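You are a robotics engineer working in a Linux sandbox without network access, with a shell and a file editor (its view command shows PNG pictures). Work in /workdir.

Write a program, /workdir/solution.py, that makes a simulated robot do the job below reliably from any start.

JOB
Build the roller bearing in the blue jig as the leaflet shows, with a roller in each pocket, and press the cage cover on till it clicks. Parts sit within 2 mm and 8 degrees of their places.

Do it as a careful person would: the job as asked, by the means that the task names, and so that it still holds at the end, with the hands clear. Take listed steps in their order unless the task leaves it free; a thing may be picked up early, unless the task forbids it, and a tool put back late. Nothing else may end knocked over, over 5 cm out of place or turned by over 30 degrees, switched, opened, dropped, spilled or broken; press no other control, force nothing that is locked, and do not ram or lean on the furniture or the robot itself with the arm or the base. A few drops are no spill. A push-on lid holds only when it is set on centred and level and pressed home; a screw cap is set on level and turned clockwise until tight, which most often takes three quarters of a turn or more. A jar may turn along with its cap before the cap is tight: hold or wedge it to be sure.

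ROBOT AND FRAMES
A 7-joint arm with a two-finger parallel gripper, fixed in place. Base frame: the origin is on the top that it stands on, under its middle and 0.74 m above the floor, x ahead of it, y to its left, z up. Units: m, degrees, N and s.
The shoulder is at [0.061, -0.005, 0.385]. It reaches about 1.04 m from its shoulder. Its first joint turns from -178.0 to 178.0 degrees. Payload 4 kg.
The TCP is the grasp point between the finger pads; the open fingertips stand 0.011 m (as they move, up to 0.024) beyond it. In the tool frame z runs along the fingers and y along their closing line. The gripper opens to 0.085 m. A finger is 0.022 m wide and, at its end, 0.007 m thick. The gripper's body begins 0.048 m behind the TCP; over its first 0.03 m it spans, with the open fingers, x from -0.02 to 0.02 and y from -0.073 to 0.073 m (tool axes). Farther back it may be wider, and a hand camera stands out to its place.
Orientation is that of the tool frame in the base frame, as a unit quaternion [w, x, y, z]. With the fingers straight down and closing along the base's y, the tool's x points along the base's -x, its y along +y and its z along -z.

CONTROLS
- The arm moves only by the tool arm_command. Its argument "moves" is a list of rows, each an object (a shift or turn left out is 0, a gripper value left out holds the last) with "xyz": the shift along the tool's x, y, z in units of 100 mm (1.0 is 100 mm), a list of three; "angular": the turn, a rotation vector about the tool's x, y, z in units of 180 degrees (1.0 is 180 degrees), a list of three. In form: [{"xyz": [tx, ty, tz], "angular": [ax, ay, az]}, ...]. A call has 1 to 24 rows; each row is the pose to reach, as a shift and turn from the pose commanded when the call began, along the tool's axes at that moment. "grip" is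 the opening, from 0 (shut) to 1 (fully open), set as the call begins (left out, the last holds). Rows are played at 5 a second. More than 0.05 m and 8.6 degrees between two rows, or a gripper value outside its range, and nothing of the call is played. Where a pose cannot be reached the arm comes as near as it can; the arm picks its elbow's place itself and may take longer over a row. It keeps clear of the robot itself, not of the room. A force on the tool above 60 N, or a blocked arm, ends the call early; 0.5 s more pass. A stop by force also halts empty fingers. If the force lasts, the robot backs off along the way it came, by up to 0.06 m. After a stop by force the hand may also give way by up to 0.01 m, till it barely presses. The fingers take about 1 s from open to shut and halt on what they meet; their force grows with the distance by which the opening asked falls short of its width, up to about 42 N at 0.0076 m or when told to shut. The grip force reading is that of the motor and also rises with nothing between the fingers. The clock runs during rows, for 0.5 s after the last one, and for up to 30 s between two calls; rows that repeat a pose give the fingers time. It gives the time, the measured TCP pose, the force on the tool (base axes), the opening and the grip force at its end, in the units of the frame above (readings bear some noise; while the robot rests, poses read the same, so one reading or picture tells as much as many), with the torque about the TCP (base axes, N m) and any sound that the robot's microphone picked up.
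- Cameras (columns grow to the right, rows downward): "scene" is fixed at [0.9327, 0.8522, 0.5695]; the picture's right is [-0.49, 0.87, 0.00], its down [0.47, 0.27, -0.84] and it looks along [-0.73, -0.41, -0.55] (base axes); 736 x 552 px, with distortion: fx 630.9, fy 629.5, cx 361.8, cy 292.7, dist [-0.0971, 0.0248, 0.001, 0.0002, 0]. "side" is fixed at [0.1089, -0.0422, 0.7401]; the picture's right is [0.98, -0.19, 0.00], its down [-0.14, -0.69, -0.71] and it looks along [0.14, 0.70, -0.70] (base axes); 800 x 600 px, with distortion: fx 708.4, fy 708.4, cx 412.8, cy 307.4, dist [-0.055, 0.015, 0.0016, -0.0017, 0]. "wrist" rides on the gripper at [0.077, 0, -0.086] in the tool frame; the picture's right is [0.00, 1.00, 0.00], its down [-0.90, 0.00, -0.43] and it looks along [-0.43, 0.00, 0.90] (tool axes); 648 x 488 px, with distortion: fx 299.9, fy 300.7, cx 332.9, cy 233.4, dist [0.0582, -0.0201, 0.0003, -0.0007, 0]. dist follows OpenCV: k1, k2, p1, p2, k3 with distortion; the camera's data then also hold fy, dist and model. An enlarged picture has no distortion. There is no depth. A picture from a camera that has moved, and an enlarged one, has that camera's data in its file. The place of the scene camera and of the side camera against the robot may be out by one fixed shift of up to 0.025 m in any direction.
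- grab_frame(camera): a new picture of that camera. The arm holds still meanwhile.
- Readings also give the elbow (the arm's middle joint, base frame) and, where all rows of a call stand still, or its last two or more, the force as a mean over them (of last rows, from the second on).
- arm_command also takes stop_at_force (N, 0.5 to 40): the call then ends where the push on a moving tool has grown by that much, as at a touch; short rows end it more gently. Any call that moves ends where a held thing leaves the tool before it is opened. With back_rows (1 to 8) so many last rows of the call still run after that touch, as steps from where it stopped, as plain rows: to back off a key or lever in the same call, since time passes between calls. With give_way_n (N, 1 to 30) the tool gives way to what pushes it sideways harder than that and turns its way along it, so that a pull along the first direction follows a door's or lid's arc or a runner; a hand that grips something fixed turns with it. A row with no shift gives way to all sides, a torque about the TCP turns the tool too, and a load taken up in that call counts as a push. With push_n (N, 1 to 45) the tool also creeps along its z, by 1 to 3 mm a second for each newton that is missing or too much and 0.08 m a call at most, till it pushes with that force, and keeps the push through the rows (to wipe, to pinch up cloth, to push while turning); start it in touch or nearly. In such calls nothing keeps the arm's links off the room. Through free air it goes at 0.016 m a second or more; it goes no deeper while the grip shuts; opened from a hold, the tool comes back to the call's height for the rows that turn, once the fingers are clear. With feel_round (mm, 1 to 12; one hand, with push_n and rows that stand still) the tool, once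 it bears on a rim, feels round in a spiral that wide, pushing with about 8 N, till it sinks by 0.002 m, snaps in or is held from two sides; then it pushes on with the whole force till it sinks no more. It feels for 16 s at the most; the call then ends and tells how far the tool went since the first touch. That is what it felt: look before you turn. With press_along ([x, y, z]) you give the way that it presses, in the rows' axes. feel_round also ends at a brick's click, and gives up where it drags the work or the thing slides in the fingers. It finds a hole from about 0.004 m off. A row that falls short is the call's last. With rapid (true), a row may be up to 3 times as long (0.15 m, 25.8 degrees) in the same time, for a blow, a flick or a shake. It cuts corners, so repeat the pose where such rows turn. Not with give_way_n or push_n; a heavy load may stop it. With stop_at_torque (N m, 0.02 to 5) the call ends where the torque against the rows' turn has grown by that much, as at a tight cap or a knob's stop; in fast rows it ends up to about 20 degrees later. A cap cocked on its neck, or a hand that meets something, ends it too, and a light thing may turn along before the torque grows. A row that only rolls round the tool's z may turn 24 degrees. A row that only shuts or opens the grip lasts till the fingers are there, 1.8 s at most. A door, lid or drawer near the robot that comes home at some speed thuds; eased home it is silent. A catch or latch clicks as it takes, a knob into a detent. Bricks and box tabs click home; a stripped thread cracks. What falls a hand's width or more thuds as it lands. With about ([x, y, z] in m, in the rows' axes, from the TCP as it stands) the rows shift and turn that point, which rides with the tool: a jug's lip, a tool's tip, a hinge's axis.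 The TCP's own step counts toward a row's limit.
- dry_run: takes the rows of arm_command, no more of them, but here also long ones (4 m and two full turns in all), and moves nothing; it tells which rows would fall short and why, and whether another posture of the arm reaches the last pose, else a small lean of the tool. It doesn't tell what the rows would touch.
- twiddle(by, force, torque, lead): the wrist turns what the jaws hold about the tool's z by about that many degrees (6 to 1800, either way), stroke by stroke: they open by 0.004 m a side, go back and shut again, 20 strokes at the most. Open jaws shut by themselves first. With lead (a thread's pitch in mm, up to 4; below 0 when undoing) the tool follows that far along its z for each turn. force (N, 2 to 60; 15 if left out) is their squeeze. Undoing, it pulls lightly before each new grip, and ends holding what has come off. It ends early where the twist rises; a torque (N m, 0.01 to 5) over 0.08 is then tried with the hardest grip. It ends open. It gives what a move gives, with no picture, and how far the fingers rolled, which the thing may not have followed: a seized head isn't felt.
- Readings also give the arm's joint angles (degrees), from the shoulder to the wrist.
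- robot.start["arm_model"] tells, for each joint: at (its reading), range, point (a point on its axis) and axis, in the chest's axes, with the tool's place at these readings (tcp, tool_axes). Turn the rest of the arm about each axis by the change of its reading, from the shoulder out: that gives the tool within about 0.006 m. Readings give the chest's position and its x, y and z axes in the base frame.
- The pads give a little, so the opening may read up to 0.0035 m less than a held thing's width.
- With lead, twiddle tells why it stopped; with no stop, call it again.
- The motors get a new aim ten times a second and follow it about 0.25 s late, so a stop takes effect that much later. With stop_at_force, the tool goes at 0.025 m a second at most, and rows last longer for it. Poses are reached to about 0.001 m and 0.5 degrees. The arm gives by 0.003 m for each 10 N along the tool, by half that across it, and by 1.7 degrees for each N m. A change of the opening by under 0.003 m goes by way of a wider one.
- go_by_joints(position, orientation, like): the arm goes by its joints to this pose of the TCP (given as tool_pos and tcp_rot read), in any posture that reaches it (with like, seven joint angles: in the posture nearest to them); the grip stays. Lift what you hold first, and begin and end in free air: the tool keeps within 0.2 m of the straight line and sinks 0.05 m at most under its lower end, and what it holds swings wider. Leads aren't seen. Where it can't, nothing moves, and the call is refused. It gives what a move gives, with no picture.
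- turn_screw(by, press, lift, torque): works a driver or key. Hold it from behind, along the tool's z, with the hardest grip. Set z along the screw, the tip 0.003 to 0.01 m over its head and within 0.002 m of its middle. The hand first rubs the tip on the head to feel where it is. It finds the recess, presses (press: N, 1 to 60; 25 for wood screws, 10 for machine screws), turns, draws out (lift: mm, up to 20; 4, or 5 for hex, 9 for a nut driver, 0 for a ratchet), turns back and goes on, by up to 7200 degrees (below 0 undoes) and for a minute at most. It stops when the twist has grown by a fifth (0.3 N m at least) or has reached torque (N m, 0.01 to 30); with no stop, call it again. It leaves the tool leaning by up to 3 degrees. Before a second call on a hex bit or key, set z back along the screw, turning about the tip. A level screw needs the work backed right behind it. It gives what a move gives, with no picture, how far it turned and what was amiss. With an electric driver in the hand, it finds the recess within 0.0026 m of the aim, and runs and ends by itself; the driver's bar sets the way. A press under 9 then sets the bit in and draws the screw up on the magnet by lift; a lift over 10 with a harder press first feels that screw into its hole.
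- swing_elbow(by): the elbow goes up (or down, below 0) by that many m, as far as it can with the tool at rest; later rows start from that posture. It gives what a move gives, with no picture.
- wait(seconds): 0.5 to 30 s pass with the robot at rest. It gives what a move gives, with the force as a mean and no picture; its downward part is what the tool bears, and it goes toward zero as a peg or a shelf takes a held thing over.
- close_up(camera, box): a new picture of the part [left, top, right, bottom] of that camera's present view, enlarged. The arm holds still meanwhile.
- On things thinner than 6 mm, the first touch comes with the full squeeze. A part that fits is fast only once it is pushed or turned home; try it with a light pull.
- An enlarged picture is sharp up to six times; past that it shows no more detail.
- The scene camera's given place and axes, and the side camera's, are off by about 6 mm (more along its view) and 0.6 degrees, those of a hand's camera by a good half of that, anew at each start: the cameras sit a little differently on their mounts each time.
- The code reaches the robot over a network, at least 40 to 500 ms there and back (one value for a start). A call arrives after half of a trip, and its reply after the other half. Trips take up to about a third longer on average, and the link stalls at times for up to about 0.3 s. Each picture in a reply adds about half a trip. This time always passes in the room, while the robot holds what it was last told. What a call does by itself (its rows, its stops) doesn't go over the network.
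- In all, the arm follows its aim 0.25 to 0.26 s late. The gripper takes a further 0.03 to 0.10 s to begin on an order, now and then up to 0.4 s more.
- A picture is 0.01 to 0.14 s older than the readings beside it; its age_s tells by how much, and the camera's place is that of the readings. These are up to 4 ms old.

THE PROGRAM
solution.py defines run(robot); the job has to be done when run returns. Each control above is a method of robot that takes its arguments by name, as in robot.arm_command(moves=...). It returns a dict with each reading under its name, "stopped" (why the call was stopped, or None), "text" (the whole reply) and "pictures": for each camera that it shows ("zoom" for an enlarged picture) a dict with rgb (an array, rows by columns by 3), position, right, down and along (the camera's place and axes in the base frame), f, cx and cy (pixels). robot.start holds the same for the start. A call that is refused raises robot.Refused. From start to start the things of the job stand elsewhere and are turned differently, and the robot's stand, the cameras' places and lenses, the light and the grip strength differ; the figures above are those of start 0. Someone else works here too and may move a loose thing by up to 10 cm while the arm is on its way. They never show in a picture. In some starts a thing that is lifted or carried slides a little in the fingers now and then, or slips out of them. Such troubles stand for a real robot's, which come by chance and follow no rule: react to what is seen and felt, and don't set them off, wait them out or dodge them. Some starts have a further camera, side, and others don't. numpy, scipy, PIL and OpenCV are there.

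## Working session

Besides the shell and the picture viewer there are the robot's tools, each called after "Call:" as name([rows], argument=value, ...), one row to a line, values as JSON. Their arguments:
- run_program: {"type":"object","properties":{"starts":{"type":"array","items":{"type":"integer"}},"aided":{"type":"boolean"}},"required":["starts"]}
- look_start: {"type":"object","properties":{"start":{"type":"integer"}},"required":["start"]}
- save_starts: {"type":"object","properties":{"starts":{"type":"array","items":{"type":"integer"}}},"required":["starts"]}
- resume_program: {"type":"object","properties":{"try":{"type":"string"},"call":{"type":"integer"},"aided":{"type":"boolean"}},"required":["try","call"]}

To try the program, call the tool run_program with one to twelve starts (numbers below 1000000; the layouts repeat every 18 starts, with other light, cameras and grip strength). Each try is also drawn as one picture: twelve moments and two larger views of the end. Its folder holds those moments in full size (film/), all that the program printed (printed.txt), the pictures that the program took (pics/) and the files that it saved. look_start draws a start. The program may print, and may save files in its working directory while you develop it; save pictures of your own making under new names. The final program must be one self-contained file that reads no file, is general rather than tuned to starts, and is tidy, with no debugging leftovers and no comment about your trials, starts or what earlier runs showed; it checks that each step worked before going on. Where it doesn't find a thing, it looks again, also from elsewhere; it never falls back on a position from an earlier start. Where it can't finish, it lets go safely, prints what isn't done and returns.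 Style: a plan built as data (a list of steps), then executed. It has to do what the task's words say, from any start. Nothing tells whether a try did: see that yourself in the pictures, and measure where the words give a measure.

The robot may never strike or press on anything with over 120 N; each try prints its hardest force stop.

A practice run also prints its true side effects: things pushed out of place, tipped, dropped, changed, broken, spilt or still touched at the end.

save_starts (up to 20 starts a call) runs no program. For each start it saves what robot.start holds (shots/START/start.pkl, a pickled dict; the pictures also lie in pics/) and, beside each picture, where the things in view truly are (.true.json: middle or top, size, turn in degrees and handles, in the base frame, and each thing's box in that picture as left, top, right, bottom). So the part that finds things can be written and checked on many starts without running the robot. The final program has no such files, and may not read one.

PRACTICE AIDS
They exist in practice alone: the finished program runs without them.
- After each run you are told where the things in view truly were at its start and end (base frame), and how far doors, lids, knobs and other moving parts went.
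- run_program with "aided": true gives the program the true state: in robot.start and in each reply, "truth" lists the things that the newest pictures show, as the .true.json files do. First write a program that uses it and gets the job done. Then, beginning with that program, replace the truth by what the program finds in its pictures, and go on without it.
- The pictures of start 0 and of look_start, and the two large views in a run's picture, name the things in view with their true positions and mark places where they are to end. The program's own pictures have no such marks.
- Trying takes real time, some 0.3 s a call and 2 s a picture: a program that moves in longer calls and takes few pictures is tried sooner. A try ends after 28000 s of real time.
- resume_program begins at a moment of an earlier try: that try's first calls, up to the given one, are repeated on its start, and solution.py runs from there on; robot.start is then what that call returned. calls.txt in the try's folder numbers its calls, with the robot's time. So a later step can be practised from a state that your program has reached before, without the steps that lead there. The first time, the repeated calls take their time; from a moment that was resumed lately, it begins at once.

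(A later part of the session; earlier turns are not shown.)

Call:
run_program(starts=[74,75,79,82,83,85,86,88,72,73,76,77], aided=false)

```text
start 74: the simulator could not run this start; take another

start 75: the program ran to its end; ended at 1084 s after 661 calls; force stops 0; side effects: none; picture: runs/018_start75/film.png
truly, at the start (base frame, m): outer ring middle [0.168, -0.326, 0.014], turned -104.0 degrees; brass cage middle [0.305, -0.363, 0.012], turned -115.0 degrees; steel roller middle [0.628, -0.328, 0.01], turned -96.0 degrees; steel roller middle [0.571, -0.164, 0.01], turned -97.0 degrees; steel roller middle [0.48, -0.186, 0.01], turned 9.0 degrees; steel roller middle [0.29, -0.211, 0.018], turned 67.0 degrees; steel roller middle [0.427, -0.356, 0.01], turned -26.0 degrees; steel roller middle [0.586, -0.105, 0.01], turned -25.0 degrees; steel roller middle [0.779, -0.222, 0.01], turned -83.0 degrees; steel roller middle [0.434, -0.288, 0.01], turned -156.0 degrees; inner ring middle [0.208, -0.076, 0.017], turned 29.0 degrees; bronze cage cover middle [0.727, -0.175, 0.017], turned -2.0 degrees
truly, at the end (base frame, m): outer ring middle [0.35, -0.233, 0.034], turned -67.0 degrees; brass cage middle [0.35, -0.233, 0.032], turned -90.0 degrees; steel roller middle [0.35, -0.207, 0.034], turned -171.0 degrees; steel roller middle [0.369, -0.251, 0.034], turned -120.0 degrees; steel roller middle [0.331, -0.252, 0.034], turned 140.0 degrees; steel roller middle [0.376, -0.233, 0.034], turned 106.0 degrees; steel roller middle [0.35, -0.259, 0.034], turned -78.0 degrees; steel roller middle [0.368, -0.215, 0.034], turned 40.0 degrees; steel roller middle [0.332, -0.214, 0.034], turned -111.0 degrees; steel roller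 middle [0.324, -0.233, 0.034], turned -127.0 degrees; inner ring middle [0.35, -0.233, 0.037], turned 18.0 degrees; bronze cage cover middle [0.35, -0.233, 0.047], turned 41.0 degrees; drilled beech board middle [0.562, -0.25, 0.008], turned -4.0 degrees; leaflet middle [0.348, 0.134, 0.133], turned 11.0 degrees
The bearing is built.

start 79: the program ran to its end; ended at 1054 s after 613 calls; force stops 0; side effects: none; picture: runs/018_start79/film.png
truly, at the start (base frame, m): outer ring middle [0.368, -0.091, 0.014], turned -142.0 degrees; brass cage middle [0.209, -0.221, 0.012], turned -66.0 degrees; steel roller middle [0.643, -0.109, 0.01], turned 19.0 degrees; steel roller middle [0.564, -0.347, 0.01], turned 3.0 degrees; steel roller middle [0.558, -0.311, 0.01], turned 128.0 degrees; steel roller middle [0.622, -0.15, 0.01], turned 97.0 degrees; steel roller middle [0.455, -0.165, 0.01], turned 173.0 degrees; steel roller middle [0.624, -0.341, 0.01], turned -30.0 degrees; steel roller middle [0.531, -0.113, 0.01], turned 148.0 degrees; steel roller middle [0.792, -0.144, 0.01], turned 20.0 degrees; inner ring middle [0.3, -0.255, 0.017], turned -146.0 degrees; bronze cage cover middle [0.849, -0.304, 0.017], turned 30.0 degrees; leaflet middle [0.488, 0.123, 0.133], turned 13.0 degrees; small orange bin middle [0.89, 0.182, 0.05], turned 4.0 degrees
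truly, at the end (base frame, m): outer ring middle [0.45, -0.233, 0.034], turned -154.0 degrees; brass cage middle [0.45, -0.233, 0.032], turned -45.0 degrees; steel roller middle [0.449, -0.207, 0.034], turned -59.0 degrees; steel roller middle [0.45, -0.259, 0.034], turned -59.0 degrees; steel roller middle [0.424, -0.233, 0.034], turned 165.0 degrees; steel roller middle [0.432, -0.251, 0.034], turned 163.0 degrees; steel roller middle [0.468, -0.251, 0.034], turned -142.0 degrees; steel roller middle [0.468, -0.214, 0.034], turned 45.0 degrees; steel roller middle [0.476, -0.233, 0.034], turned 171.0 degrees; steel roller middle [0.431, -0.214, 0.034], turned -9.0 degrees; inner ring middle [0.45, -0.233, 0.037], turned -132.0 degrees; bronze cage cover middle [0.45, -0.233, 0.047], turned 37.0 degrees; drilled beech board middle [0.66, -0.238, 0.008], turned 0.0 degrees; leaflet middle [0.488, 0.124, 0.133], turned 14.0 degrees
The bearing is built.

start 82: the program ran to its end; ended at 1305 s after 859 calls; force stops 0; side effects: none; picture: runs/018_start82/film.png
truly, at the start (base frame, m): outer ring middle [0.657, 0.033, 0.014], turned 137.0 degrees; brass cage middle [0.415, 0.354, 0.012], turned 58.0 degrees; steel roller middle [0.618, 0.342, 0.01], turned 121.0 degrees; steel roller middle [0.583, 0.22, 0.01], turned 121.0 degrees; steel roller middle [0.57, 0.08, 0.01], turned -72.0 degrees; steel roller middle [0.519, 0.355, 0.01], turned -69.0 degrees; steel roller middle [0.527, 0.111, 0.01], turned 156.0 degrees; steel roller middle [0.844, 0.268, 0.01], turned 67.0 degrees; steel roller middle [0.751, 0.15, 0.01], turned -32.0 degrees; steel roller middle [0.818, 0.162, 0.01], turned 158.0 degrees; inner ring middle [0.366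, 0.198, 0.017], turned 99.0 degrees; bronze cage cover middle [0.896, 0.082, 0.017], turned -30.0 degrees; drilled beech board middle [0.71, 0.212, 0.008], turned 0.0 degrees
truly, at the end (base frame, m): outer ring middle [0.5, 0.217, 0.034], turned 166.0 degrees; brass cage middle [0.5, 0.217, 0.032], turned 45.0 degrees; steel roller middle [0.482, 0.199, 0.034], turned 137.0 degrees; steel roller middle [0.474, 0.217, 0.034], turned 103.0 degrees; steel roller middle [0.518, 0.235, 0.034], turned -29.0 degrees; steel roller middle [0.526, 0.217, 0.034], turned -101.0 degrees; steel roller middle [0.5, 0.191, 0.034], turned -125.0 degrees; steel roller middle [0.481, 0.236, 0.034], turned -121.0 degrees; steel roller middle [0.518, 0.199, 0.034], turned -168.0 degrees; steel roller middle [0.5, 0.243, 0.034], turned -123.0 degrees; inner ring middle [0.5, 0.217, 0.037], turned 99.0 degrees; bronze cage cover middle [0.5, 0.217, 0.047], turned -37.0 degrees; drilled beech board middle [0.71, 0.212, 0.008], turned 0.0 degrees; leaflet middle [0.479, 0.543, 0.133], turned -10.0 degrees
put a roller in pocket 4: the fingers missed the roller
put a roller in pocket 8: stopped in row 9: the held thing left the tool
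The bearing is built.

start 83: the program ran to its end; ended at 838 s after 639 calls; force stops 0; side effects: none; picture: runs/018_start83/film.png
truly, at the start (base frame, m): outer ring middle [0.401, -0.097, 0.014], turned 35.0 degrees; brass cage middle [0.225, -0.093, 0.012], turned -75.0 degrees; steel roller middle [0.652, -0.139, 0.01], turned -104.0 degrees; steel roller middle [0.608, -0.351, 0.01], turned 61.0 degrees; steel roller middle [0.455, -0.212, 0.018], turned -115.0 degrees; steel roller middle [0.537, -0.146, 0.01], turned 166.0 degrees; steel roller middle [0.817, -0.17, 0.01], turned -50.0 degrees; steel roller middle [0.633, -0.3, 0.01], turned -153.0 degrees; steel roller middle [0.712, -0.164, 0.01], turned 8.0 degrees; steel roller middle [0.362, -0.326, 0.01], turned 178.0 degrees; inner ring middle [0.193, -0.224, 0.017], turned -133.0 degrees; bronze cage cover middle [0.759, -0.36, 0.017], turned 25.0 degrees; leaflet middle [0.376, 0.12, 0.133], turned -14.0 degrees; drilled beech board middle [0.61, -0.238, 0.008], turned 0.0 degrees; small orange bin middle [0.84, 0.182, 0.05], turned 4.0 degrees
truly, at the end (base frame, m): outer ring middle [0.4, -0.233, 0.034], turned 19.0 degrees; brass cage middle [0.4, -0.233, 0.032], turned -90.0 degrees; steel roller middle [0.419, -0.215, 0.034], turned -43.0 degrees; steel roller middle [0.419, -0.252, 0.034], turned 45.0 degrees; steel roller middle [0.373, -0.233, 0.034], turned -121.0 degrees; steel roller middle [0.381, -0.252, 0.034], turned -133.0 degrees; steel roller middle [0.382, -0.214, 0.034], turned -77.0 degrees; steel roller middle [0.4, -0.259, 0.034], turned -144.0 degrees; steel roller middle [0.4, -0.207, 0.034], turned -70.0 degrees; steel roller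 middle [0.426, -0.233, 0.034], turned -147.0 degrees; inner ring middle [0.4, -0.233, 0.037], turned -104.0 degrees; bronze cage cover middle [0.4, -0.233, 0.047], turned 41.0 degrees; drilled beech board middle [0.61, -0.238, 0.008], turned 0.0 degrees; leaflet middle [0.376, 0.12, 0.133], turned -14.0 degrees
The bearing is built.

start 85: the program ran to its end; ended at 825 s after 629 calls; force stops 0; side effects: none; picture: runs/018_start85/film.png
truly, at the start (base frame, m): outer ring middle [0.338, -0.373, 0.014], turned -67.0 degrees; brass cage middle [0.453, -0.11, 0.012], turned -120.0 degrees; steel roller middle [0.556, -0.163, 0.01], turned -165.0 degrees; steel roller middle [0.539, -0.322, 0.01], turned 130.0 degrees; steel roller middle [0.68, -0.299, 0.01], turned 77.0 degrees; steel roller middle [0.618, -0.161, 0.01], turned 151.0 degrees; steel roller middle [0.282, -0.151, 0.01], turned 46.0 degrees; steel roller middle [0.8, -0.32, 0.01], turned -48.0 degrees; steel roller middle [0.297, -0.188, 0.01], turned 78.0 degrees; steel roller middle [0.357, -0.12, 0.01], turned 36.0 degrees; inner ring middle [0.191, -0.244, 0.017], turned 109.0 degrees; bronze cage cover middle [0.794, -0.144, 0.017], turned 13.0 degrees; round die insert middle [-0.02, -0.278, 0.007], turned 0.0 degrees
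truly, at the end (base frame, m): outer ring middle [0.4, -0.233, 0.034], turned -45.0 degrees; brass cage middle [0.4, -0.233, 0.032], turned -135.0 degrees; steel roller middle [0.374, -0.233, 0.034], turned -144.0 degrees; steel roller middle [0.381, -0.252, 0.034], turned -146.0 degrees; steel roller middle [0.419, -0.252, 0.034], turned 123.0 degrees; steel roller middle [0.4, -0.259, 0.034], turned 78.0 degrees; steel roller middle [0.4, -0.207, 0.034], turned -8.0 degrees; steel roller middle [0.381, -0.215, 0.034], turned -66.0 degrees; steel roller middle [0.418, -0.215, 0.034], turned 165.0 degrees; steel roller middle [0.426, -0.233, 0.034], turned 58.0 degrees; inner ring middle [0.4, -0.233, 0.037], turned 138.0 degrees; bronze cage cover middle [0.4, -0.233, 0.047], turned 43.0 degrees; drilled beech board middle [0.61, -0.238, 0.008], turned 0.0 degrees; leaflet middle [0.399, 0.112, 0.133], turned 6.0 degrees
The bearing is built.

start 86: the program ran to its end; ended at 941 s after 707 calls; force stops 0; side effects: none; picture: runs/018_start86/film.png
truly, at the start (base frame, m): outer ring middle [0.259, -0.284, 0.014], turned -76.0 degrees; brass cage middle [0.457, -0.327, 0.012], turned 118.0 degrees; steel roller middle [0.567, -0.05, 0.01], turned -144.0 degrees; steel roller middle [0.512, -0.075, 0.01], turned 86.0 degrees; steel roller middle [0.758, -0.146, 0.01], turned -7.0 degrees; steel roller middle [0.42, -0.117, 0.01], turned -125.0 degrees; steel roller middle [0.594, -0.289, 0.01], turned -63.0 degrees; steel roller middle [0.773, -0.277, 0.01], turned -10.0 degrees; steel roller middle [0.336, -0.179, 0.018], turned 94.0 degrees; steel roller middle [0.861, -0.182, 0.01], turned -32.0 degrees; inner ring middle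 [0.287, -0.1, 0.017], turned 43.0 degrees; bronze cage cover middle [0.689, -0.075, 0.017], turned -13.0 degrees; round die insert middle [-0.02, -0.228, 0.007], turned 0.0 degrees; bronze guide bush middle [-0.013, -0.158, 0.013], turned 0.0 degrees
truly, at the end (base frame, m): outer ring middle [0.4, -0.183, 0.034], turned -53.0 degrees; brass cage middle [0.4, -0.183, 0.032], turned 90.0 degrees; steel roller middle [0.419, -0.201, 0.034], turned 170.0 degrees; steel roller middle [0.382, -0.201, 0.034], turned 144.0 degrees; steel roller middle [0.419, -0.164, 0.034], turned 59.0 degrees; steel roller middle [0.374, -0.183, 0.034], turned -33.0 degrees; steel roller middle [0.401, -0.209, 0.034], turned -126.0 degrees; steel roller middle [0.4, -0.156, 0.034], turned -81.0 degrees; steel roller middle [0.426, -0.183, 0.034], turned 103.0 degrees; steel roller middle [0.382, -0.164, 0.034], turned -56.0 degrees; inner ring middle [0.4, -0.183, 0.037], turned 34.0 degrees; bronze cage cover middle [0.4, -0.183, 0.047], turned -103.0 degrees; drilled beech board middle [0.61, -0.188, 0.008], turned 0.0 degrees; leaflet middle [0.362, 0.127, 0.133], turned 2.0 degrees; ribbed beech block middle [0.689, -0.075, 0.007], turned -13.0 degrees
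put a roller in pocket 7: the roller is no longer where it was
The bearing is built.

start 88: the program ran to its end; ended at 1247 s after 839 calls; force stops 0; side effects: none; picture: runs/018_start88/film.png
truly, at the start (base frame, m): outer ring middle [0.61, 0.345, 0.014], turned -57.0 degrees; brass cage middle [0.346, 0.226, 0.012], turned -147.0 degrees; steel roller middle [0.693, 0.124, 0.01], turned -157.0 degrees; steel roller middle [0.538, 0.11, 0.01], turned 42.0 degrees; steel roller middle [0.861, 0.258, 0.01], turned 8.0 degrees; steel roller middle [0.751, 0.135, 0.01], turned 17.0 degrees; steel roller middle [0.414, 0.334, 0.01], turned -173.0 degrees; steel roller middle [0.531, 0.269, 0.018], turned 101.0 degrees; steel roller middle [0.529, 0.347, 0.01], turned 149.0 degrees; steel roller middle [0.558, 0.195, 0.018], turned -31.0 degrees; inner ring middle [0.384, 0.023, 0.017], turned 132.0 degrees; bronze cage cover middle [0.764, 0.324, 0.017], turned -4.0 degrees; drilled beech board middle [0.71, 0.212, 0.008], turned 0.0 degrees
truly, at the end (base frame, m): outer ring middle [0.5, 0.217, 0.034], turned -51.0 degrees; brass cage middle [0.501, 0.217, 0.032], turned -134.0 degrees; steel roller middle [0.519, 0.199, 0.034], turned 150.0 degrees; steel roller middle [0.501, 0.191, 0.034], turned 174.0 degrees; steel roller middle [0.482, 0.235, 0.034], turned -76.0 degrees; steel roller middle [0.519, 0.236, 0.034], turned 55.0 degrees; steel roller middle [0.5, 0.243, 0.034], turned -122.0 degrees; steel roller middle [0.482, 0.198, 0.034], turned 103.0 degrees; steel roller middle [0.527, 0.218, 0.034], turned 101.0 degrees; steel roller middle [0.474, 0.217, 0.034], turned -8.0 degrees; inner ring middle [0.5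, 0.217, 0.037], turned 154.0 degrees; bronze cage cover middle [0.501, 0.217, 0.047], turned -40.0 degrees; drilled beech board middle [0.71, 0.212, 0.008], turned 0.0 degrees; leaflet middle [0.497, 0.547, 0.133], turned 9.0 degrees; ribbed beech block middle [0.764, 0.324, 0.007], turned -4.0 degrees
put a roller in pocket 3: stopped in row 9: the held thing left the tool
put a roller in pocket 3: the roller is no longer where it was
The bearing is built.

start 72: the simulator could not run this start; take another

start 73: the simulator could not run this start; take another

start 76: the program ran to its end; ended at 61 s after 34 calls; force stops 6, the hardest at 73 N; side effects: none; picture: runs/018_start76/film.png
truly, at the start (base frame, m): outer ring middle [0.578, -0.376, 0.014], turned 159.0 degrees; brass cage middle [0.372, -0.371, 0.012], turned -62.0 degrees; steel roller middle [0.454, -0.352, 0.01], turned 116.0 degrees; steel roller middle [0.395, -0.207, 0.018], turned -108.0 degrees; steel roller middle [0.531, -0.134, 0.01], turned -77.0 degrees; steel roller middle [0.602, -0.145, 0.01], turned 173.0 degrees; steel roller middle [0.745, -0.159, 0.01], turned -102.0 degrees; steel roller middle [0.662, -0.335, 0.01], turned 158.0 degrees; steel roller middle [0.879, -0.222, 0.01], turned 165.0 degrees; steel roller middle [0.826, -0.165, 0.01], turned 2.0 degrees; inner ring middle [0.428, -0.119, 0.017], turned -68.0 degrees; bronze cage cover middle [0.839, -0.34, 0.017], turned -30.0 degrees; leaflet middle [0.444, 0.073, 0.133], turned 11.0 degrees
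truly, at the end (base frame, m): outer ring middle [0.578, -0.376, 0.014], turned 159.0 degrees; brass cage middle [0.372, -0.371, 0.012], turned -62.0 degrees; steel roller middle [0.454, -0.352, 0.01], turned 116.0 degrees; steel roller middle [0.395, -0.207, 0.018], turned -108.0 degrees; steel roller middle [0.531, -0.134, 0.01], turned -77.0 degrees; steel roller middle [0.602, -0.145, 0.01], turned 173.0 degrees; steel roller middle [0.745, -0.159, 0.01], turned -102.0 degrees; steel roller middle [0.662, -0.335, 0.01], turned 158.0 degrees; steel roller middle [0.879, -0.222, 0.01], turned 165.0 degrees; steel roller middle [0.826, -0.165, 0.01], turned 2.0 degrees; inner ring middle [0.428, -0.119, 0.017], turned -68.0 degrees; bronze cage cover middle [0.839, -0.34, 0.017], turned -30.0 degrees; leaflet middle [0.444, 0.073, 0.133], turned 11.0 degrees
find the jig: stopped in row 11: the force on the tool passed its limit at 70 N (the readings are from after the stop)
find the jig: stopped in row 11: the force on the tool passed its limit at 73 N (the readings are from after the stop)
find the jig: stopped in row 11: the force on the tool passed its limit at 71 N (the readings are from after the stop)
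take the hand clear: stopped in row 2: the force on the tool passed its limit at 60 N (the readings are from after the stop)
take the hand clear: stopped in row 2: the force on the tool passed its limit at 66 N (the readings are from after the stop)
take the hand clear: stopped in row 2: the force on the tool passed its limit at 62 N (the readings are from after the stop)
Not done: find the jig; find the parts; set the outer ring in the jig; set the cage in the outer ring; put a roller in pocket 1; put a roller in pocket 2; put a roller in pocket 3; put a roller in pocket 4; put a roller in pocket 5; put a roller in pocket 6; put a roller in pocket 7; put a roller in pocket 8; set the inner ring between the rollers; lay the cover on the cage; press the cover on till it clicks

start 77: the simulator could not run this start; take another
```

View /workdir/runs/018_start76/film.png

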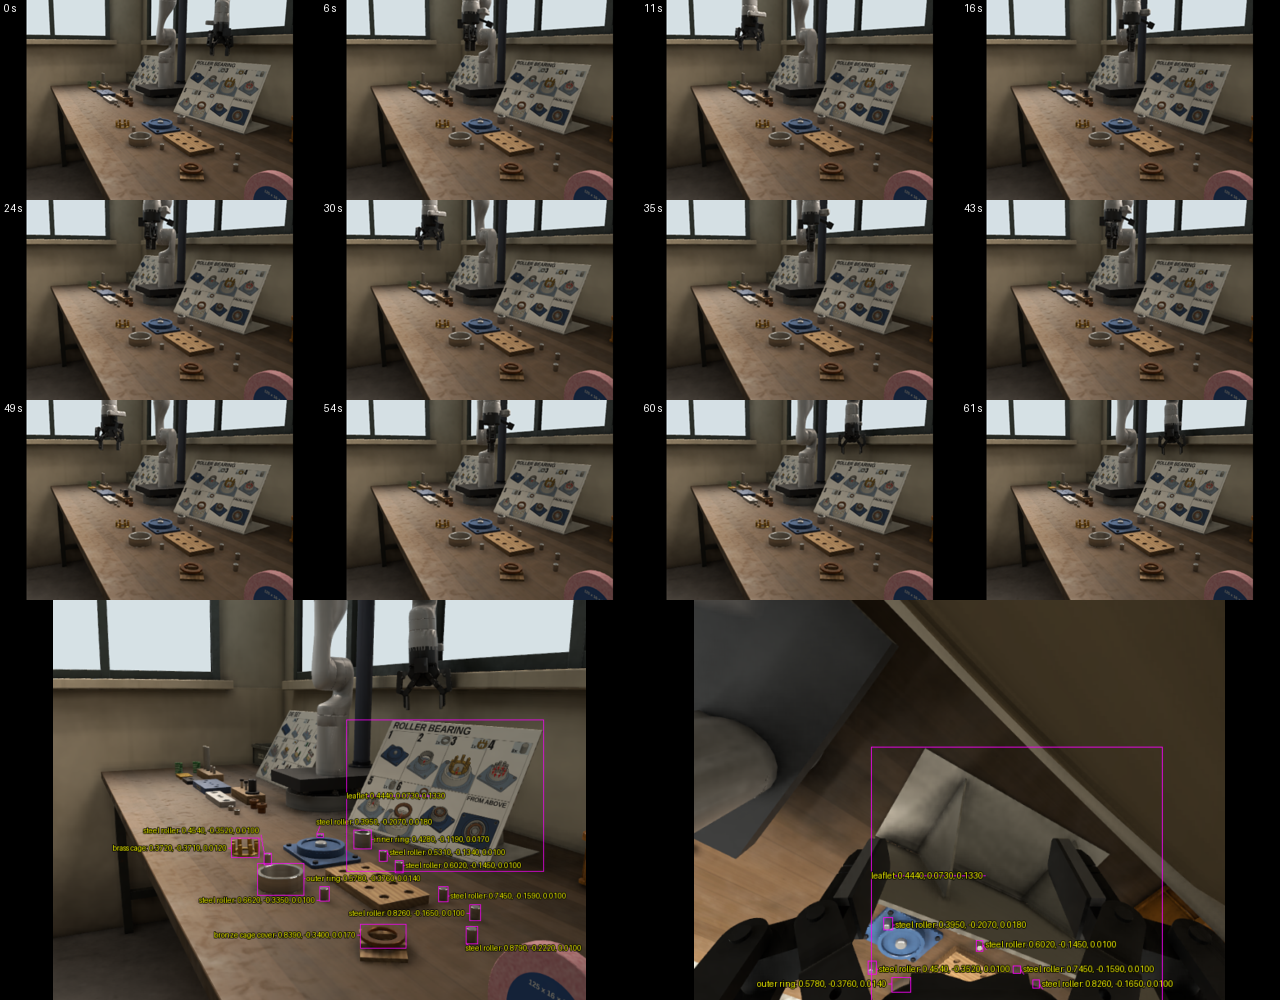

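```bash
cd /workdir && ls runs/018_start76 runs/018_start76/pics runs/018_start76/film && cat runs/018_start76/calls.txt | cut -c1-260 | head -80
```

```text
runs/018_start76:
calls.txt
film
film.png
pics
printed.txt
solution.py

runs/018_start76/film:
00_0s.png
01_6s.png
02_11s.png
03_16s.png
04_24s.png
05_30s.png
06_35s.png
07_43s.png
08_49s.png
09_54s.png
10_60s.png
11_61s.png

runs/018_start76/pics:
000_scene.json
000_scene.png
000_side.json
000_side.png
000_wrist.json
000_wrist.png
004_wrist.json
004_wrist.png
007_wrist.json
007_wrist.png
013_wrist.json
013_wrist.png
018_wrist.json
018_wrist.png
022_wrist.json
022_wrist.png
026_wrist.json
026_wrist.png
031_wrist.json
031_wrist.png
035_wrist.json
035_wrist.png
038_wrist.json
038_wrist.png
1 4.7 s arm_command
2 6.0 s wait
3 6.5 s grab_frame
4 9.3 s arm_command
5 10.7 s wait
6 11.1 s grab_frame
7 13.6 s arm_command
8 14.9 s wait
9 16.4 s wait
10 16.7 s grab_frame
11 20.1 s arm_command
12 24.1 s arm_command
13 25.5 s wait
14 25.9 s grab_frame
15 28.1 s arm_command
16 29.6 s wait
17 30.0 s grab_frame
18 33.4 s arm_command
19 34.8 s wait
20 35.1 s grab_frame
21 38.5 s arm_command
22 42.6 s arm_command
23 44.0 s wait
24 44.3 s grab_frame
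25 47.4 s arm_command
26 48.8 s wait
27 49.1 s grab_frame
28 52.3 s arm_command
29 53.7 s wait
30 54.0 s grab_frame
31 57.2 s arm_command
32 58.4 s arm_command
33 59.7 s arm_command
34 60.9 s arm_command
```

```bash
cd /workdir && cat dev/a_core.py | sed -n 78,420p
```

```text
# ---------------------------------------------------------------- the arm

FULL_OPENING = 85 * MM
FINGER_HALF_WIDTH = 11 * MM
GAP = 9 * MM    # how much wider than a part the fingers open
HEADROOM = 0.18    # height of the TCP at which the hand may swing freely


def fingertip(opening):
    """How far the fingertips stand beyond the TCP: they ride on a parallelogram linkage."""
    return np.sqrt((57.5 * MM) ** 2 - (opening / 2 - 5.5 * MM) ** 2) - 33.1 * MM


def hand_boxes(opening):
    """The hand as boxes (lowest corner, highest corner) in the tool frame; the fingers come first."""
    pad, tip = opening / 2 / MM, fingertip(opening) / MM
    finger = [((-11, pad, tip - 16), (11, pad + 7.5, tip)),
              ((-11, pad, tip - 38), (11, pad + 15, tip - 16)),
              ((-20, max(pad - 12, min(pad, 6)), -78), (20, min(pad + 45, 73), tip - 38))]
    boxes = []
    for (x0, y0, z0), (x1, y1, z1) in finger:
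        boxes += [((x0, y0, z0), (x1, y1, z1)), ((x0, -y1, z0), (x1, -y0, z1))]
    boxes += [((-22, -45, -78), (22, 45, -48)),
              ((-42, -45, -150), (42, 45, -78)),
              ((-60, -22, -135), (-30, 22, -82)),
              ((65, -16, -122), (103, 16, -80)),
              ((40, -48, -185), (88, 48, -135)),
              ((-48, -48, -350), (48, 48, -150))]
    return np.array(boxes) * MM


def lowest_point(boxes, position, axes):
    """The height of the boxes' lowest corner at this tool pose."""
    return position[2] + (boxes * axes[2]).min(1).sum(1).min()


class Arm:
    """Moves the tool to poses in the base frame and keeps the latest readings."""

    def __init__(self, robot):
        self.robot = robot
        model = robot.start["arm_model"]
        chest = np.array(robot.start["chest position"])
        shoulder, elbow, wrist = (np.array(model["point"][i]) for i in (1, 3, 5))
        self.shoulder = chest + shoulder @ np.array(robot.start["chest axes"])
        self.hand_length = norm(wrist - model["tcp"])
        upper, lower = self.links = norm(elbow - shoulder), norm(wrist - elbow)
        bends = np.array([model["range"][3][1] - 5, model["range"][3][0] + 16]) * DEG
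        self.span = np.sqrt(upper ** 2 + lower ** 2 + 2 * upper * lower * np.cos(bends))
        self.sounds = []
        self.read(robot.start)
        self.aim, self.aim_axes = self.position, self.axes

    def read(self, reply):
        w, x, y, z = reply["tcp_rot"]
        self.position = np.array(reply["tool_pos"])
        self.axes = Rotation.from_quat([x, y, z, w]).as_matrix()
        self.opening = reply["grip_width"]
        self.reply = reply
        if "heard" in reply:
            self.sounds.append(str(reply["heard"]))
        return reply

    def azimuth(self, point):
        return bearing_of(point - self.shoulder)

    def overreach(self, point, axes):
        """How much too far from the shoulder (below zero: too near) the wrist would be."""
        distance = norm(point - self.hand_length * axes[:, 2] - self.shoulder)
        return distance - np.clip(distance, *self.span)

    def roll(self, point, axes):
        """About what the last joint reads at this pose."""
        return wrap(lean_and_yaw(axes)[1] - self.azimuth(point))

    def posture(self, point, axes):
        """About what the joints read at this pose with the elbow straight up."""
        upper, lower = self.links
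        wrist = point - self.hand_length * axes[:, 2] - self.shoulder
        bend = np.arccos(np.clip((wrist @ wrist - upper ** 2 - lower ** 2) / (2 * upper * lower), -1, 1))
        stoop = np.arccos(unit(wrist)[2]) - np.arctan2(lower * np.sin(bend), upper + lower * np.cos(bend))
        forearm = turn(bearing_of(wrist) * Z) @ turn((stoop + bend) * Y)
        twist = wrap(bearing_of(axes[:, 2] @ forearm), np.pi)
        forearm = forearm @ turn(twist * Z)
        pitch = np.arctan2(*(axes[:, 2] @ forearm)[::2])
        roll = bearing_of(axes[:, 0] @ forearm @ turn(pitch * Y))
        return np.array([bearing_of(wrist), stoop, 0, bend, -twist, pitch, wrap(np.pi - roll)])

    def reaches(self, point, axes):
        if self.overreach(point, axes) != 0 or abs(self.roll(point, axes)) > 140 * DEG:
            return False
        return np.all(np.abs(self.posture(point, axes)[5:]) < np.array([105, 150]) * DEG)

    def leaned(self, point, axes, ahead=0.0):
        """The pose with `point` so far ahead of the TCP, leaned no more than the reach demands."""
        outward = np.cross(heading(self.azimuth(point)), Z)
        for _ in range(70):
            excess = self.overreach(point - ahead * axes[:, 2], axes)
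            if excess == 0:
                break
            axes = turn(np.sign(excess) * DEG * outward) @ axes
        return point - ahead * axes[:, 2], axes

    def upright(self, point, axes):
        return self.leaned(point, tool_axes(lean_and_yaw(axes)[1]))

    def leans_aside(self, point, axes):
        return abs(axes[:, 2] @ heading(self.azimuth(point) + 90 * DEG)) > np.sin(13 * DEG)

    def is_crooked(self):
        """Whether the elbow has drifted to a side, or the upper arm or forearm is much twisted."""
        joints = np.abs(self.reply["joint angles"]) * DEG
        return np.sin(joints[1]) * np.sin(joints[2]) > 0.35 or max(joints[2], joints[4]) > 75 * DEG

    def rows(self, poses):
        back = self.aim_axes.T
        return [{"xyz": (back @ (point - self.aim) * 10).tolist(),
                 "angular": (Rotation.from_matrix(back @ axes).as_rotvec() / np.pi).tolist()}
                for point, axes in poses]

    def admits(self, point, axes):
        """Asks the robot whether any posture of the arm reaches this pose."""
        verdict = self.robot.dry_run(moves=self.rows([(point, axes)]))["text"]
        return "every row is in reach" in verdict or "another posture of the arm reaches" in verdict

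    def path(self, goals, step):
        """Poses along straight lines through the goals, never rolling through the wrist's stop."""
        point, axes = self.aim, self.aim_axes
        joint = self.reply["joint angles"][6] * DEG
        roll = joint + wrap(self.roll(point, axes) - joint)
        poses = []
        for goal, goal_axes in goals:
            (lean, yaw), (goal_lean, _) = lean_and_yaw(axes), lean_and_yaw(goal_axes)
            goal_roll = self.roll(goal, goal_axes)
            spin = goal_roll - roll + wrap(self.azimuth(goal) - self.azimuth(point))
            count = int(max(norm(goal - point) / step, abs(spin) / (8 * DEG))) + 1
            for count in range(count, 150, 2):
                leg = [self.leaned(point + t * (goal - point),
                                   turn(lean + t * (goal_lean - lean)) @ tool_axes(yaw + t * spin))
                       for t in np.arange(1, count) / count] + [(goal, goal_axes)]
                turns = Rotation.from_matrix([axes] + [a for _, a in leg])
                if (turns[1:] * turns[:-1].inv()).magnitude().max() < 8.4 * DEG:
                    break
            else:
                raise Trouble("the pose is out of reach")
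            poses += leg
            point, axes, roll = goal, goal_axes, goal_roll
        return poses

    def play(self, poses, **options):
        """Plays the poses; tells whether all were played."""
        for first in range(0, len(poses), 24):
            chunk = poses[first:first + 24]
            reply = self.read(self.robot.arm_command(moves=self.rows(chunk), **options))
            self.aim, self.aim_axes = chunk[-1]
            if reply["stopped"] or "push_n" in options:
                self.aim, self.aim_axes = self.position, self.axes
                return not reply["stopped"]
        return True

    def settle(self, gain):
        """Lets the arm come to rest. The commanded pose is not reported, so the readings correct its estimate."""
        for _ in range(6):
            before = self.position
            self.read(self.robot.wait(seconds=0.5))
            if norm(self.position - before) < MM:
                break
        slant = Rotation.from_matrix(self.axes @ self.aim_axes.T).as_rotvec()
        gain = max(gain, 1 - MM / max(norm(self.position - self.aim), MM))
        self.aim = self.aim + gain * (self.position - self.aim)
        self.aim_axes = turn(gain * slant) @ self.aim_axes

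    def move(self, *goals, step=45 * MM, opening=None, exact=True):
        """Goes through free air."""
        options = {} if opening is None else {"grip": min(opening / FULL_OPENING, 1.0)}
        way = norm(goals[-1][0] - self.aim)
        if not self.play(self.path(goals, step), **options):
            raise Trouble(self.reply["stopped"].split(";")[0])
        self.settle(np.clip(0.2 + 4 * way, 0.3, 0.85))
        if norm(self.position - goals[-1][0]) > 8 * MM:
            debug("SHORT", self.position, goals[-1][0])
            self.aim, self.aim_axes = self.position, self.axes
            if exact:
                raise Trouble("the arm fell short of its pose")

    def swivel(self, point, axes, posture):
        """Goes to a pose close by, in the posture that is nearest to the given one, if the robot finds a way."""
        x, y, z, w = Rotation.from_matrix(axes).as_quat().tolist()
        with suppress(self.robot.Refused):
            debug("swivel?", (posture / DEG).round(), self.reply["joint angles"])
            self.read(self.robot.go_by_joints(position=point.tolist(), orientation=[w, x, y, z],
                                              like=(posture / DEG).tolist()))
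            debug("swivel!", self.reply["joint angles"], self.reply["stopped"])
            self.aim, self.aim_axes = (self.position, self.axes) if self.reply["stopped"] else (point, axes)

    def travel(self, point, axes, height, **options):
        """Goes to the pose, crossing the bench with the TCP no lower than `height`."""
        # Rows that lean the hand to a side swing the elbow out, so such turns are made by the joints.
        if self.leans_aside(self.aim, self.aim_axes) or self.is_crooked():
            self.move(self.leaned(at_height(self.aim, max(self.aim[2], HEADROOM)), self.aim_axes), exact=False)
            upright = self.upright(self.aim, self.aim_axes)
            self.swivel(*upright, self.posture(*upright))
        if self.leans_aside(point, axes):
            above = at_height(point, max(point[2], HEADROOM))
            self.travel(*self.upright(above, axes), height, **options)
            self.swivel(*self.leaned(above, axes), self.posture(point, axes))
        goals = [(point, axes)]
        if point[2] < height - 5 * MM:
            goals.insert(0, self.leaned(at_height(point, height), axes))
        if self.aim[2] < height - 5 * MM:
            goals.insert(0, self.leaned(at_height(self.aim, height), self.aim_axes))
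        self.move(*goals, **options)

    def feel(self, point, step=1.5 * MM, force=4.0):
        """Goes slowly to the point and stops at a touch; tells whether the way was free."""
        count = int(norm(point - self.aim) / step) + 1
        line = np.linspace(self.aim, point, count + 1)[1:]
        return self.play([(p, self.aim_axes) for p in line], stop_at_force=force)

    def creep(self, point, **options):
        """The same, but goes on to make up for what the arm is off."""
        free = self.feel(point, **options)
        for _ in range(3):
            if free and norm(self.position - point) > 0.5 * MM:
                self.aim = self.position
                free = self.feel(point, **options)
        return free

    def push_down(self, force, **options):
        """Bears down with this force where the hand is."""
        self.play([(self.aim, self.aim_axes)] * 8, push_n=force, **options)

    def back_off(self, way):
        """Draws the hand back along its fingers."""
        self.move(self.leaned(self.aim - way * self.aim_axes[:, 2], self.aim_axes), step=10 * MM, exact=False)

    def grip(self, opening):
        self.read(self.robot.arm_command(moves=[{"xyz": [0, 0, 0]}], grip=min(opening / FULL_OPENING, 1.0)))


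# ---------------------------------------------------------------- cameras

class View:
    """A picture without distortion, the pose of its camera, and which pixels show the room."""

    def __init__(self, picture, position=None, axes=None):
        self.position = np.array(picture["position"]) if position is None else position
        self.axes = camera_axes(picture) if axes is None else axes
        self.focal = np.array([picture["f"], picture.get("fy", picture["f"])])
        self.centre = np.array([picture["cx"], picture["cy"]])
        self.rgb = np.asarray(picture["rgb"], np.float32)
        self.valid = np.ones(self.rgb.shape[:2], np.float32)
        if picture.get("dist") is not None:
            matrix = np.vstack([np.column_stack([np.diag(self.focal), self.centre]), Z])
            self.rgb, self.valid = (cv2.undistort(image, matrix, np.array(picture["dist"], float))
                                    for image in (self.rgb, self.valid))

    def project(self, points):
        local = (points - self.position) @ self.axes
        return local[..., :2] / np.maximum(local[..., 2:], MM) * self.focal + self.centre

    def rays(self, pixels):
        flat = (pixels - self.centre) / self.focal
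        return unit(flat @ self.axes[:, :2].T + self.axes[:, 2])

    def on_plane(self, pixels, z):
        rays = self.rays(pixels)
        return self.position + rays * (z - self.position[2]) / np.minimum(rays[..., 2:], -0.01)

    def pixel_size(self, point):
        return max((point - self.position) @ self.axes[:, 2], 30 * MM) / self.focal[0]

    def hide(self, corners):
        """Marks what lies behind the hull of these points as not seen."""
        pixels = np.clip(self.project(corners), -2e4, 2e4).astype(np.int32)
        cv2.fillConvexPoly(self.valid, cv2.convexHull(pixels), 0)

    def sample(self, points):
        """The colours at a two-dimensional array of points, and which of the points are seen."""
        pixels = np.clip(self.project(points), -9, 9999).astype(np.float32)
        colours = cv2.remap(self.rgb, pixels, None, cv2.INTER_LINEAR, borderMode=cv2.BORDER_REPLICATE)
        return colours, cv2.remap(self.valid, pixels, None, cv2.INTER_LINEAR) > 0.99


def camera_axes(picture):
    return Rotation.from_matrix(np.column_stack([picture[k] for k in ("right", "down", "along")])).as_matrix()


def level_grid(centre, half, step):
    """A level square of points round the centre; columns run along x and rows along y."""
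    line = np.arange(-round(half / step), round(half / step) + 1) * step
    return centre + line[None, :, None] * X + line[:, None, None] * Y


class HandCamera:
    """The wrist camera, placed by the tool's readings and its own mount."""

    def __init__(self, arm):
        self.arm = arm
        self.lens = arm.robot.start["pictures"]["wrist"]
        self.offset = (self.lens["position"] - arm.position) @ arm.axes
        self.mount = arm.axes.T @ camera_axes(self.lens)

    def placed(self, picture):
        arm = self.arm
        view = View(picture, arm.position + arm.axes @ self.offset, arm.axes @ self.mount)
        for low, high in hand_boxes(arm.opening)[:7]:
            corners = np.array(list(product(*zip(low - 0.7 * MM, high + 0.7 * MM))))
            view.hide(arm.position + corners @ arm.axes.T)
        return view

    def whole(self):
        return self.placed(self.arm.robot.grab_frame(camera="wrist")["pictures"]["wrist"])

    def close_up(self, point, radius):
        """An enlarged picture of what lies within the radius of the point."""
        view = self.placed(self.lens)
        size = np.array(view.valid.shape[::-1])
        half = size * np.clip(radius / view.pixel_size(point) / size[1], 1 / 12, 0.49)
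        middle = np.clip(view.project(point), half, size - half)
        box = [int(v) for v in (*(middle - half), *(middle + half))]
        return self.placed(self.arm.robot.close_up(camera="wrist", box=box)["pictures"]["zoom"])
```

```bash
cd /workdir && cat dev/c_jig.py
```

```text
# ---------------------------------------------------------------- the jig

JIG_MARKS = np.array([[0, 0, 24.8], [64, 44, 10.6], [-64, 44, 10.6], [-64, -44, 10.6], [64, -44, 10.6]]) * MM
MARK_RADII = np.array([12.8, 5.7, 5.7, 5.7, 5.7]) * MM


def blue_plates(views, near, reach=0.4, step=2 * MM):
    """Blue patches within reach of a point that are about as large as the jig, the likeliest first."""
    grid = level_grid(at_height(near, 10 * MM), 1.4 * reach, step)
    plates = []
    for view, level in product(views, (0.2, 0.28, 0.36)):
        colours, seen = view.sample(grid)
        blue = blueness(colours)
        mask = seen & (blue > np.median(blue[seen] if seen.any() else blue) + level)
        mask = cv2.morphologyEx(mask.astype(np.uint8), cv2.MORPH_OPEN, np.ones((3, 3), np.uint8))
        for outline in cv2.findContours(mask, cv2.RETR_EXTERNAL, cv2.CHAIN_APPROX_SIMPLE)[0]:
            (column, row), sides, angle = cv2.minAreaRect(outline)
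            foot = at_height(grid[0, 0] + step * (column * X + row * Y), 0.0)
            if min(sides) * step > 0.06 and apart(foot, near) < reach:
                misfit = np.abs(np.log(np.sort(sides)[::-1] * step / JIG.sides)).sum()
                plate = standing(JIG, foot, (angle + 90 * (sides[0] < sides[1])) * DEG)
                plates.append(replace(plate, match=cv2.contourArea(outline) / np.prod(sides) - misfit))
    plates.sort(key=lambda plate: 0.5 * apart(plate.centre, near) - plate.match)
    return [plate for plate in plates if plate.match > 0.4]


def find_mark(view, point, radius):
    """The pixel at the middle of a bolt head or the peg: a patch near the point that is not blue."""
    step = 0.2 * MM
    grid = level_grid(point, radius + 14 * MM, step)
    colours, seen = view.sample(grid)
    blue = blueness(cv2.GaussianBlur(colours, (0, 0), 1.0))
    plate = np.percentile(blue, 75)
    solid = cv2.morphologyEx((blue < 0.5 * plate).astype(np.uint8), cv2.MORPH_OPEN,
                             cv2.getStructuringElement(cv2.MORPH_ELLIPSE, (21, 21)))
    count, labels = cv2.connectedComponents(solid)
    found = []
    for label in range(1, count):
        patch = labels == label
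        middle = grid[patch].mean(0)
        size = np.sqrt(patch.sum() / np.pi) * step
        whole = seen[patch].all() and patch[1:-1, 1:-1].sum() == patch.sum()
        if whole and abs(size / radius - 1) < 0.2 and apart(grid[patch], middle).max() < 1.3 * size:
            found.append(middle)
    return view.project(min(found, key=lambda middle: apart(middle, point))) if found else None


def calibrate(camera, views, jig):
    """Corrects the camera's mount and the views by the jig's five marks; returns the jig."""
    sightings = []
    for view in views:
        peg = find_mark(view, jig.place(JIG_MARKS[0]), MARK_RADII[0])
        shift = 0 if peg is None else view.on_plane(peg, JIG_MARKS[0, 2]) - jig.place(JIG_MARKS[0])
        for mark, radius in zip(JIG_MARKS, MARK_RADII):
            pixel = find_mark(view, jig.place(mark) + shift, radius)
            if pixel is not None:
                sightings.append((view, mark, (pixel - view.centre) / view.focal))
    if len(sightings) < 2 * len(views):
        raise Trouble("the jig's peg and bolts were not seen")

    def moved(change):
        return replace(jig, centre=jig.centre + at_height(change[6:8], 0.0), axes=turn(change[8] * Z) @ jig.axes)

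    def errors(change):
        misses = []
        for view, mark, flat in sightings:
            local = ((moved(change).place(mark) - view.position) @ view.axes - change[:3]) @ turn(change[3:6])
            misses.append((local[:2] - flat * local[2]) / (0.15 * MM))
        return np.concatenate([*misses, change[:3] / (4 * MM), change[3:6] / (0.5 * DEG)])

    fit = least_squares(errors, np.zeros(9), loss="soft_l1", x_scale=MM)
    fit = least_squares(errors, fit.x, loss="cauchy", f_scale=1.5, x_scale=MM)
    debug("calib", len(sightings), fit.x[:3] / MM, fit.x[3:6] / DEG, np.median(np.abs(fit.fun)) * 0.15, moved(fit.x).centre / MM, bearing_of(moved(fit.x).axes[:, 0]) / DEG)
    if np.median(np.abs(fit.fun)) > 2.5:
        raise Trouble("the views of the jig do not agree")
    camera.offset = camera.offset + camera.mount @ fit.x[:3]
    camera.mount = camera.mount @ turn(fit.x[3:6])
    return moved(fit.x)
```

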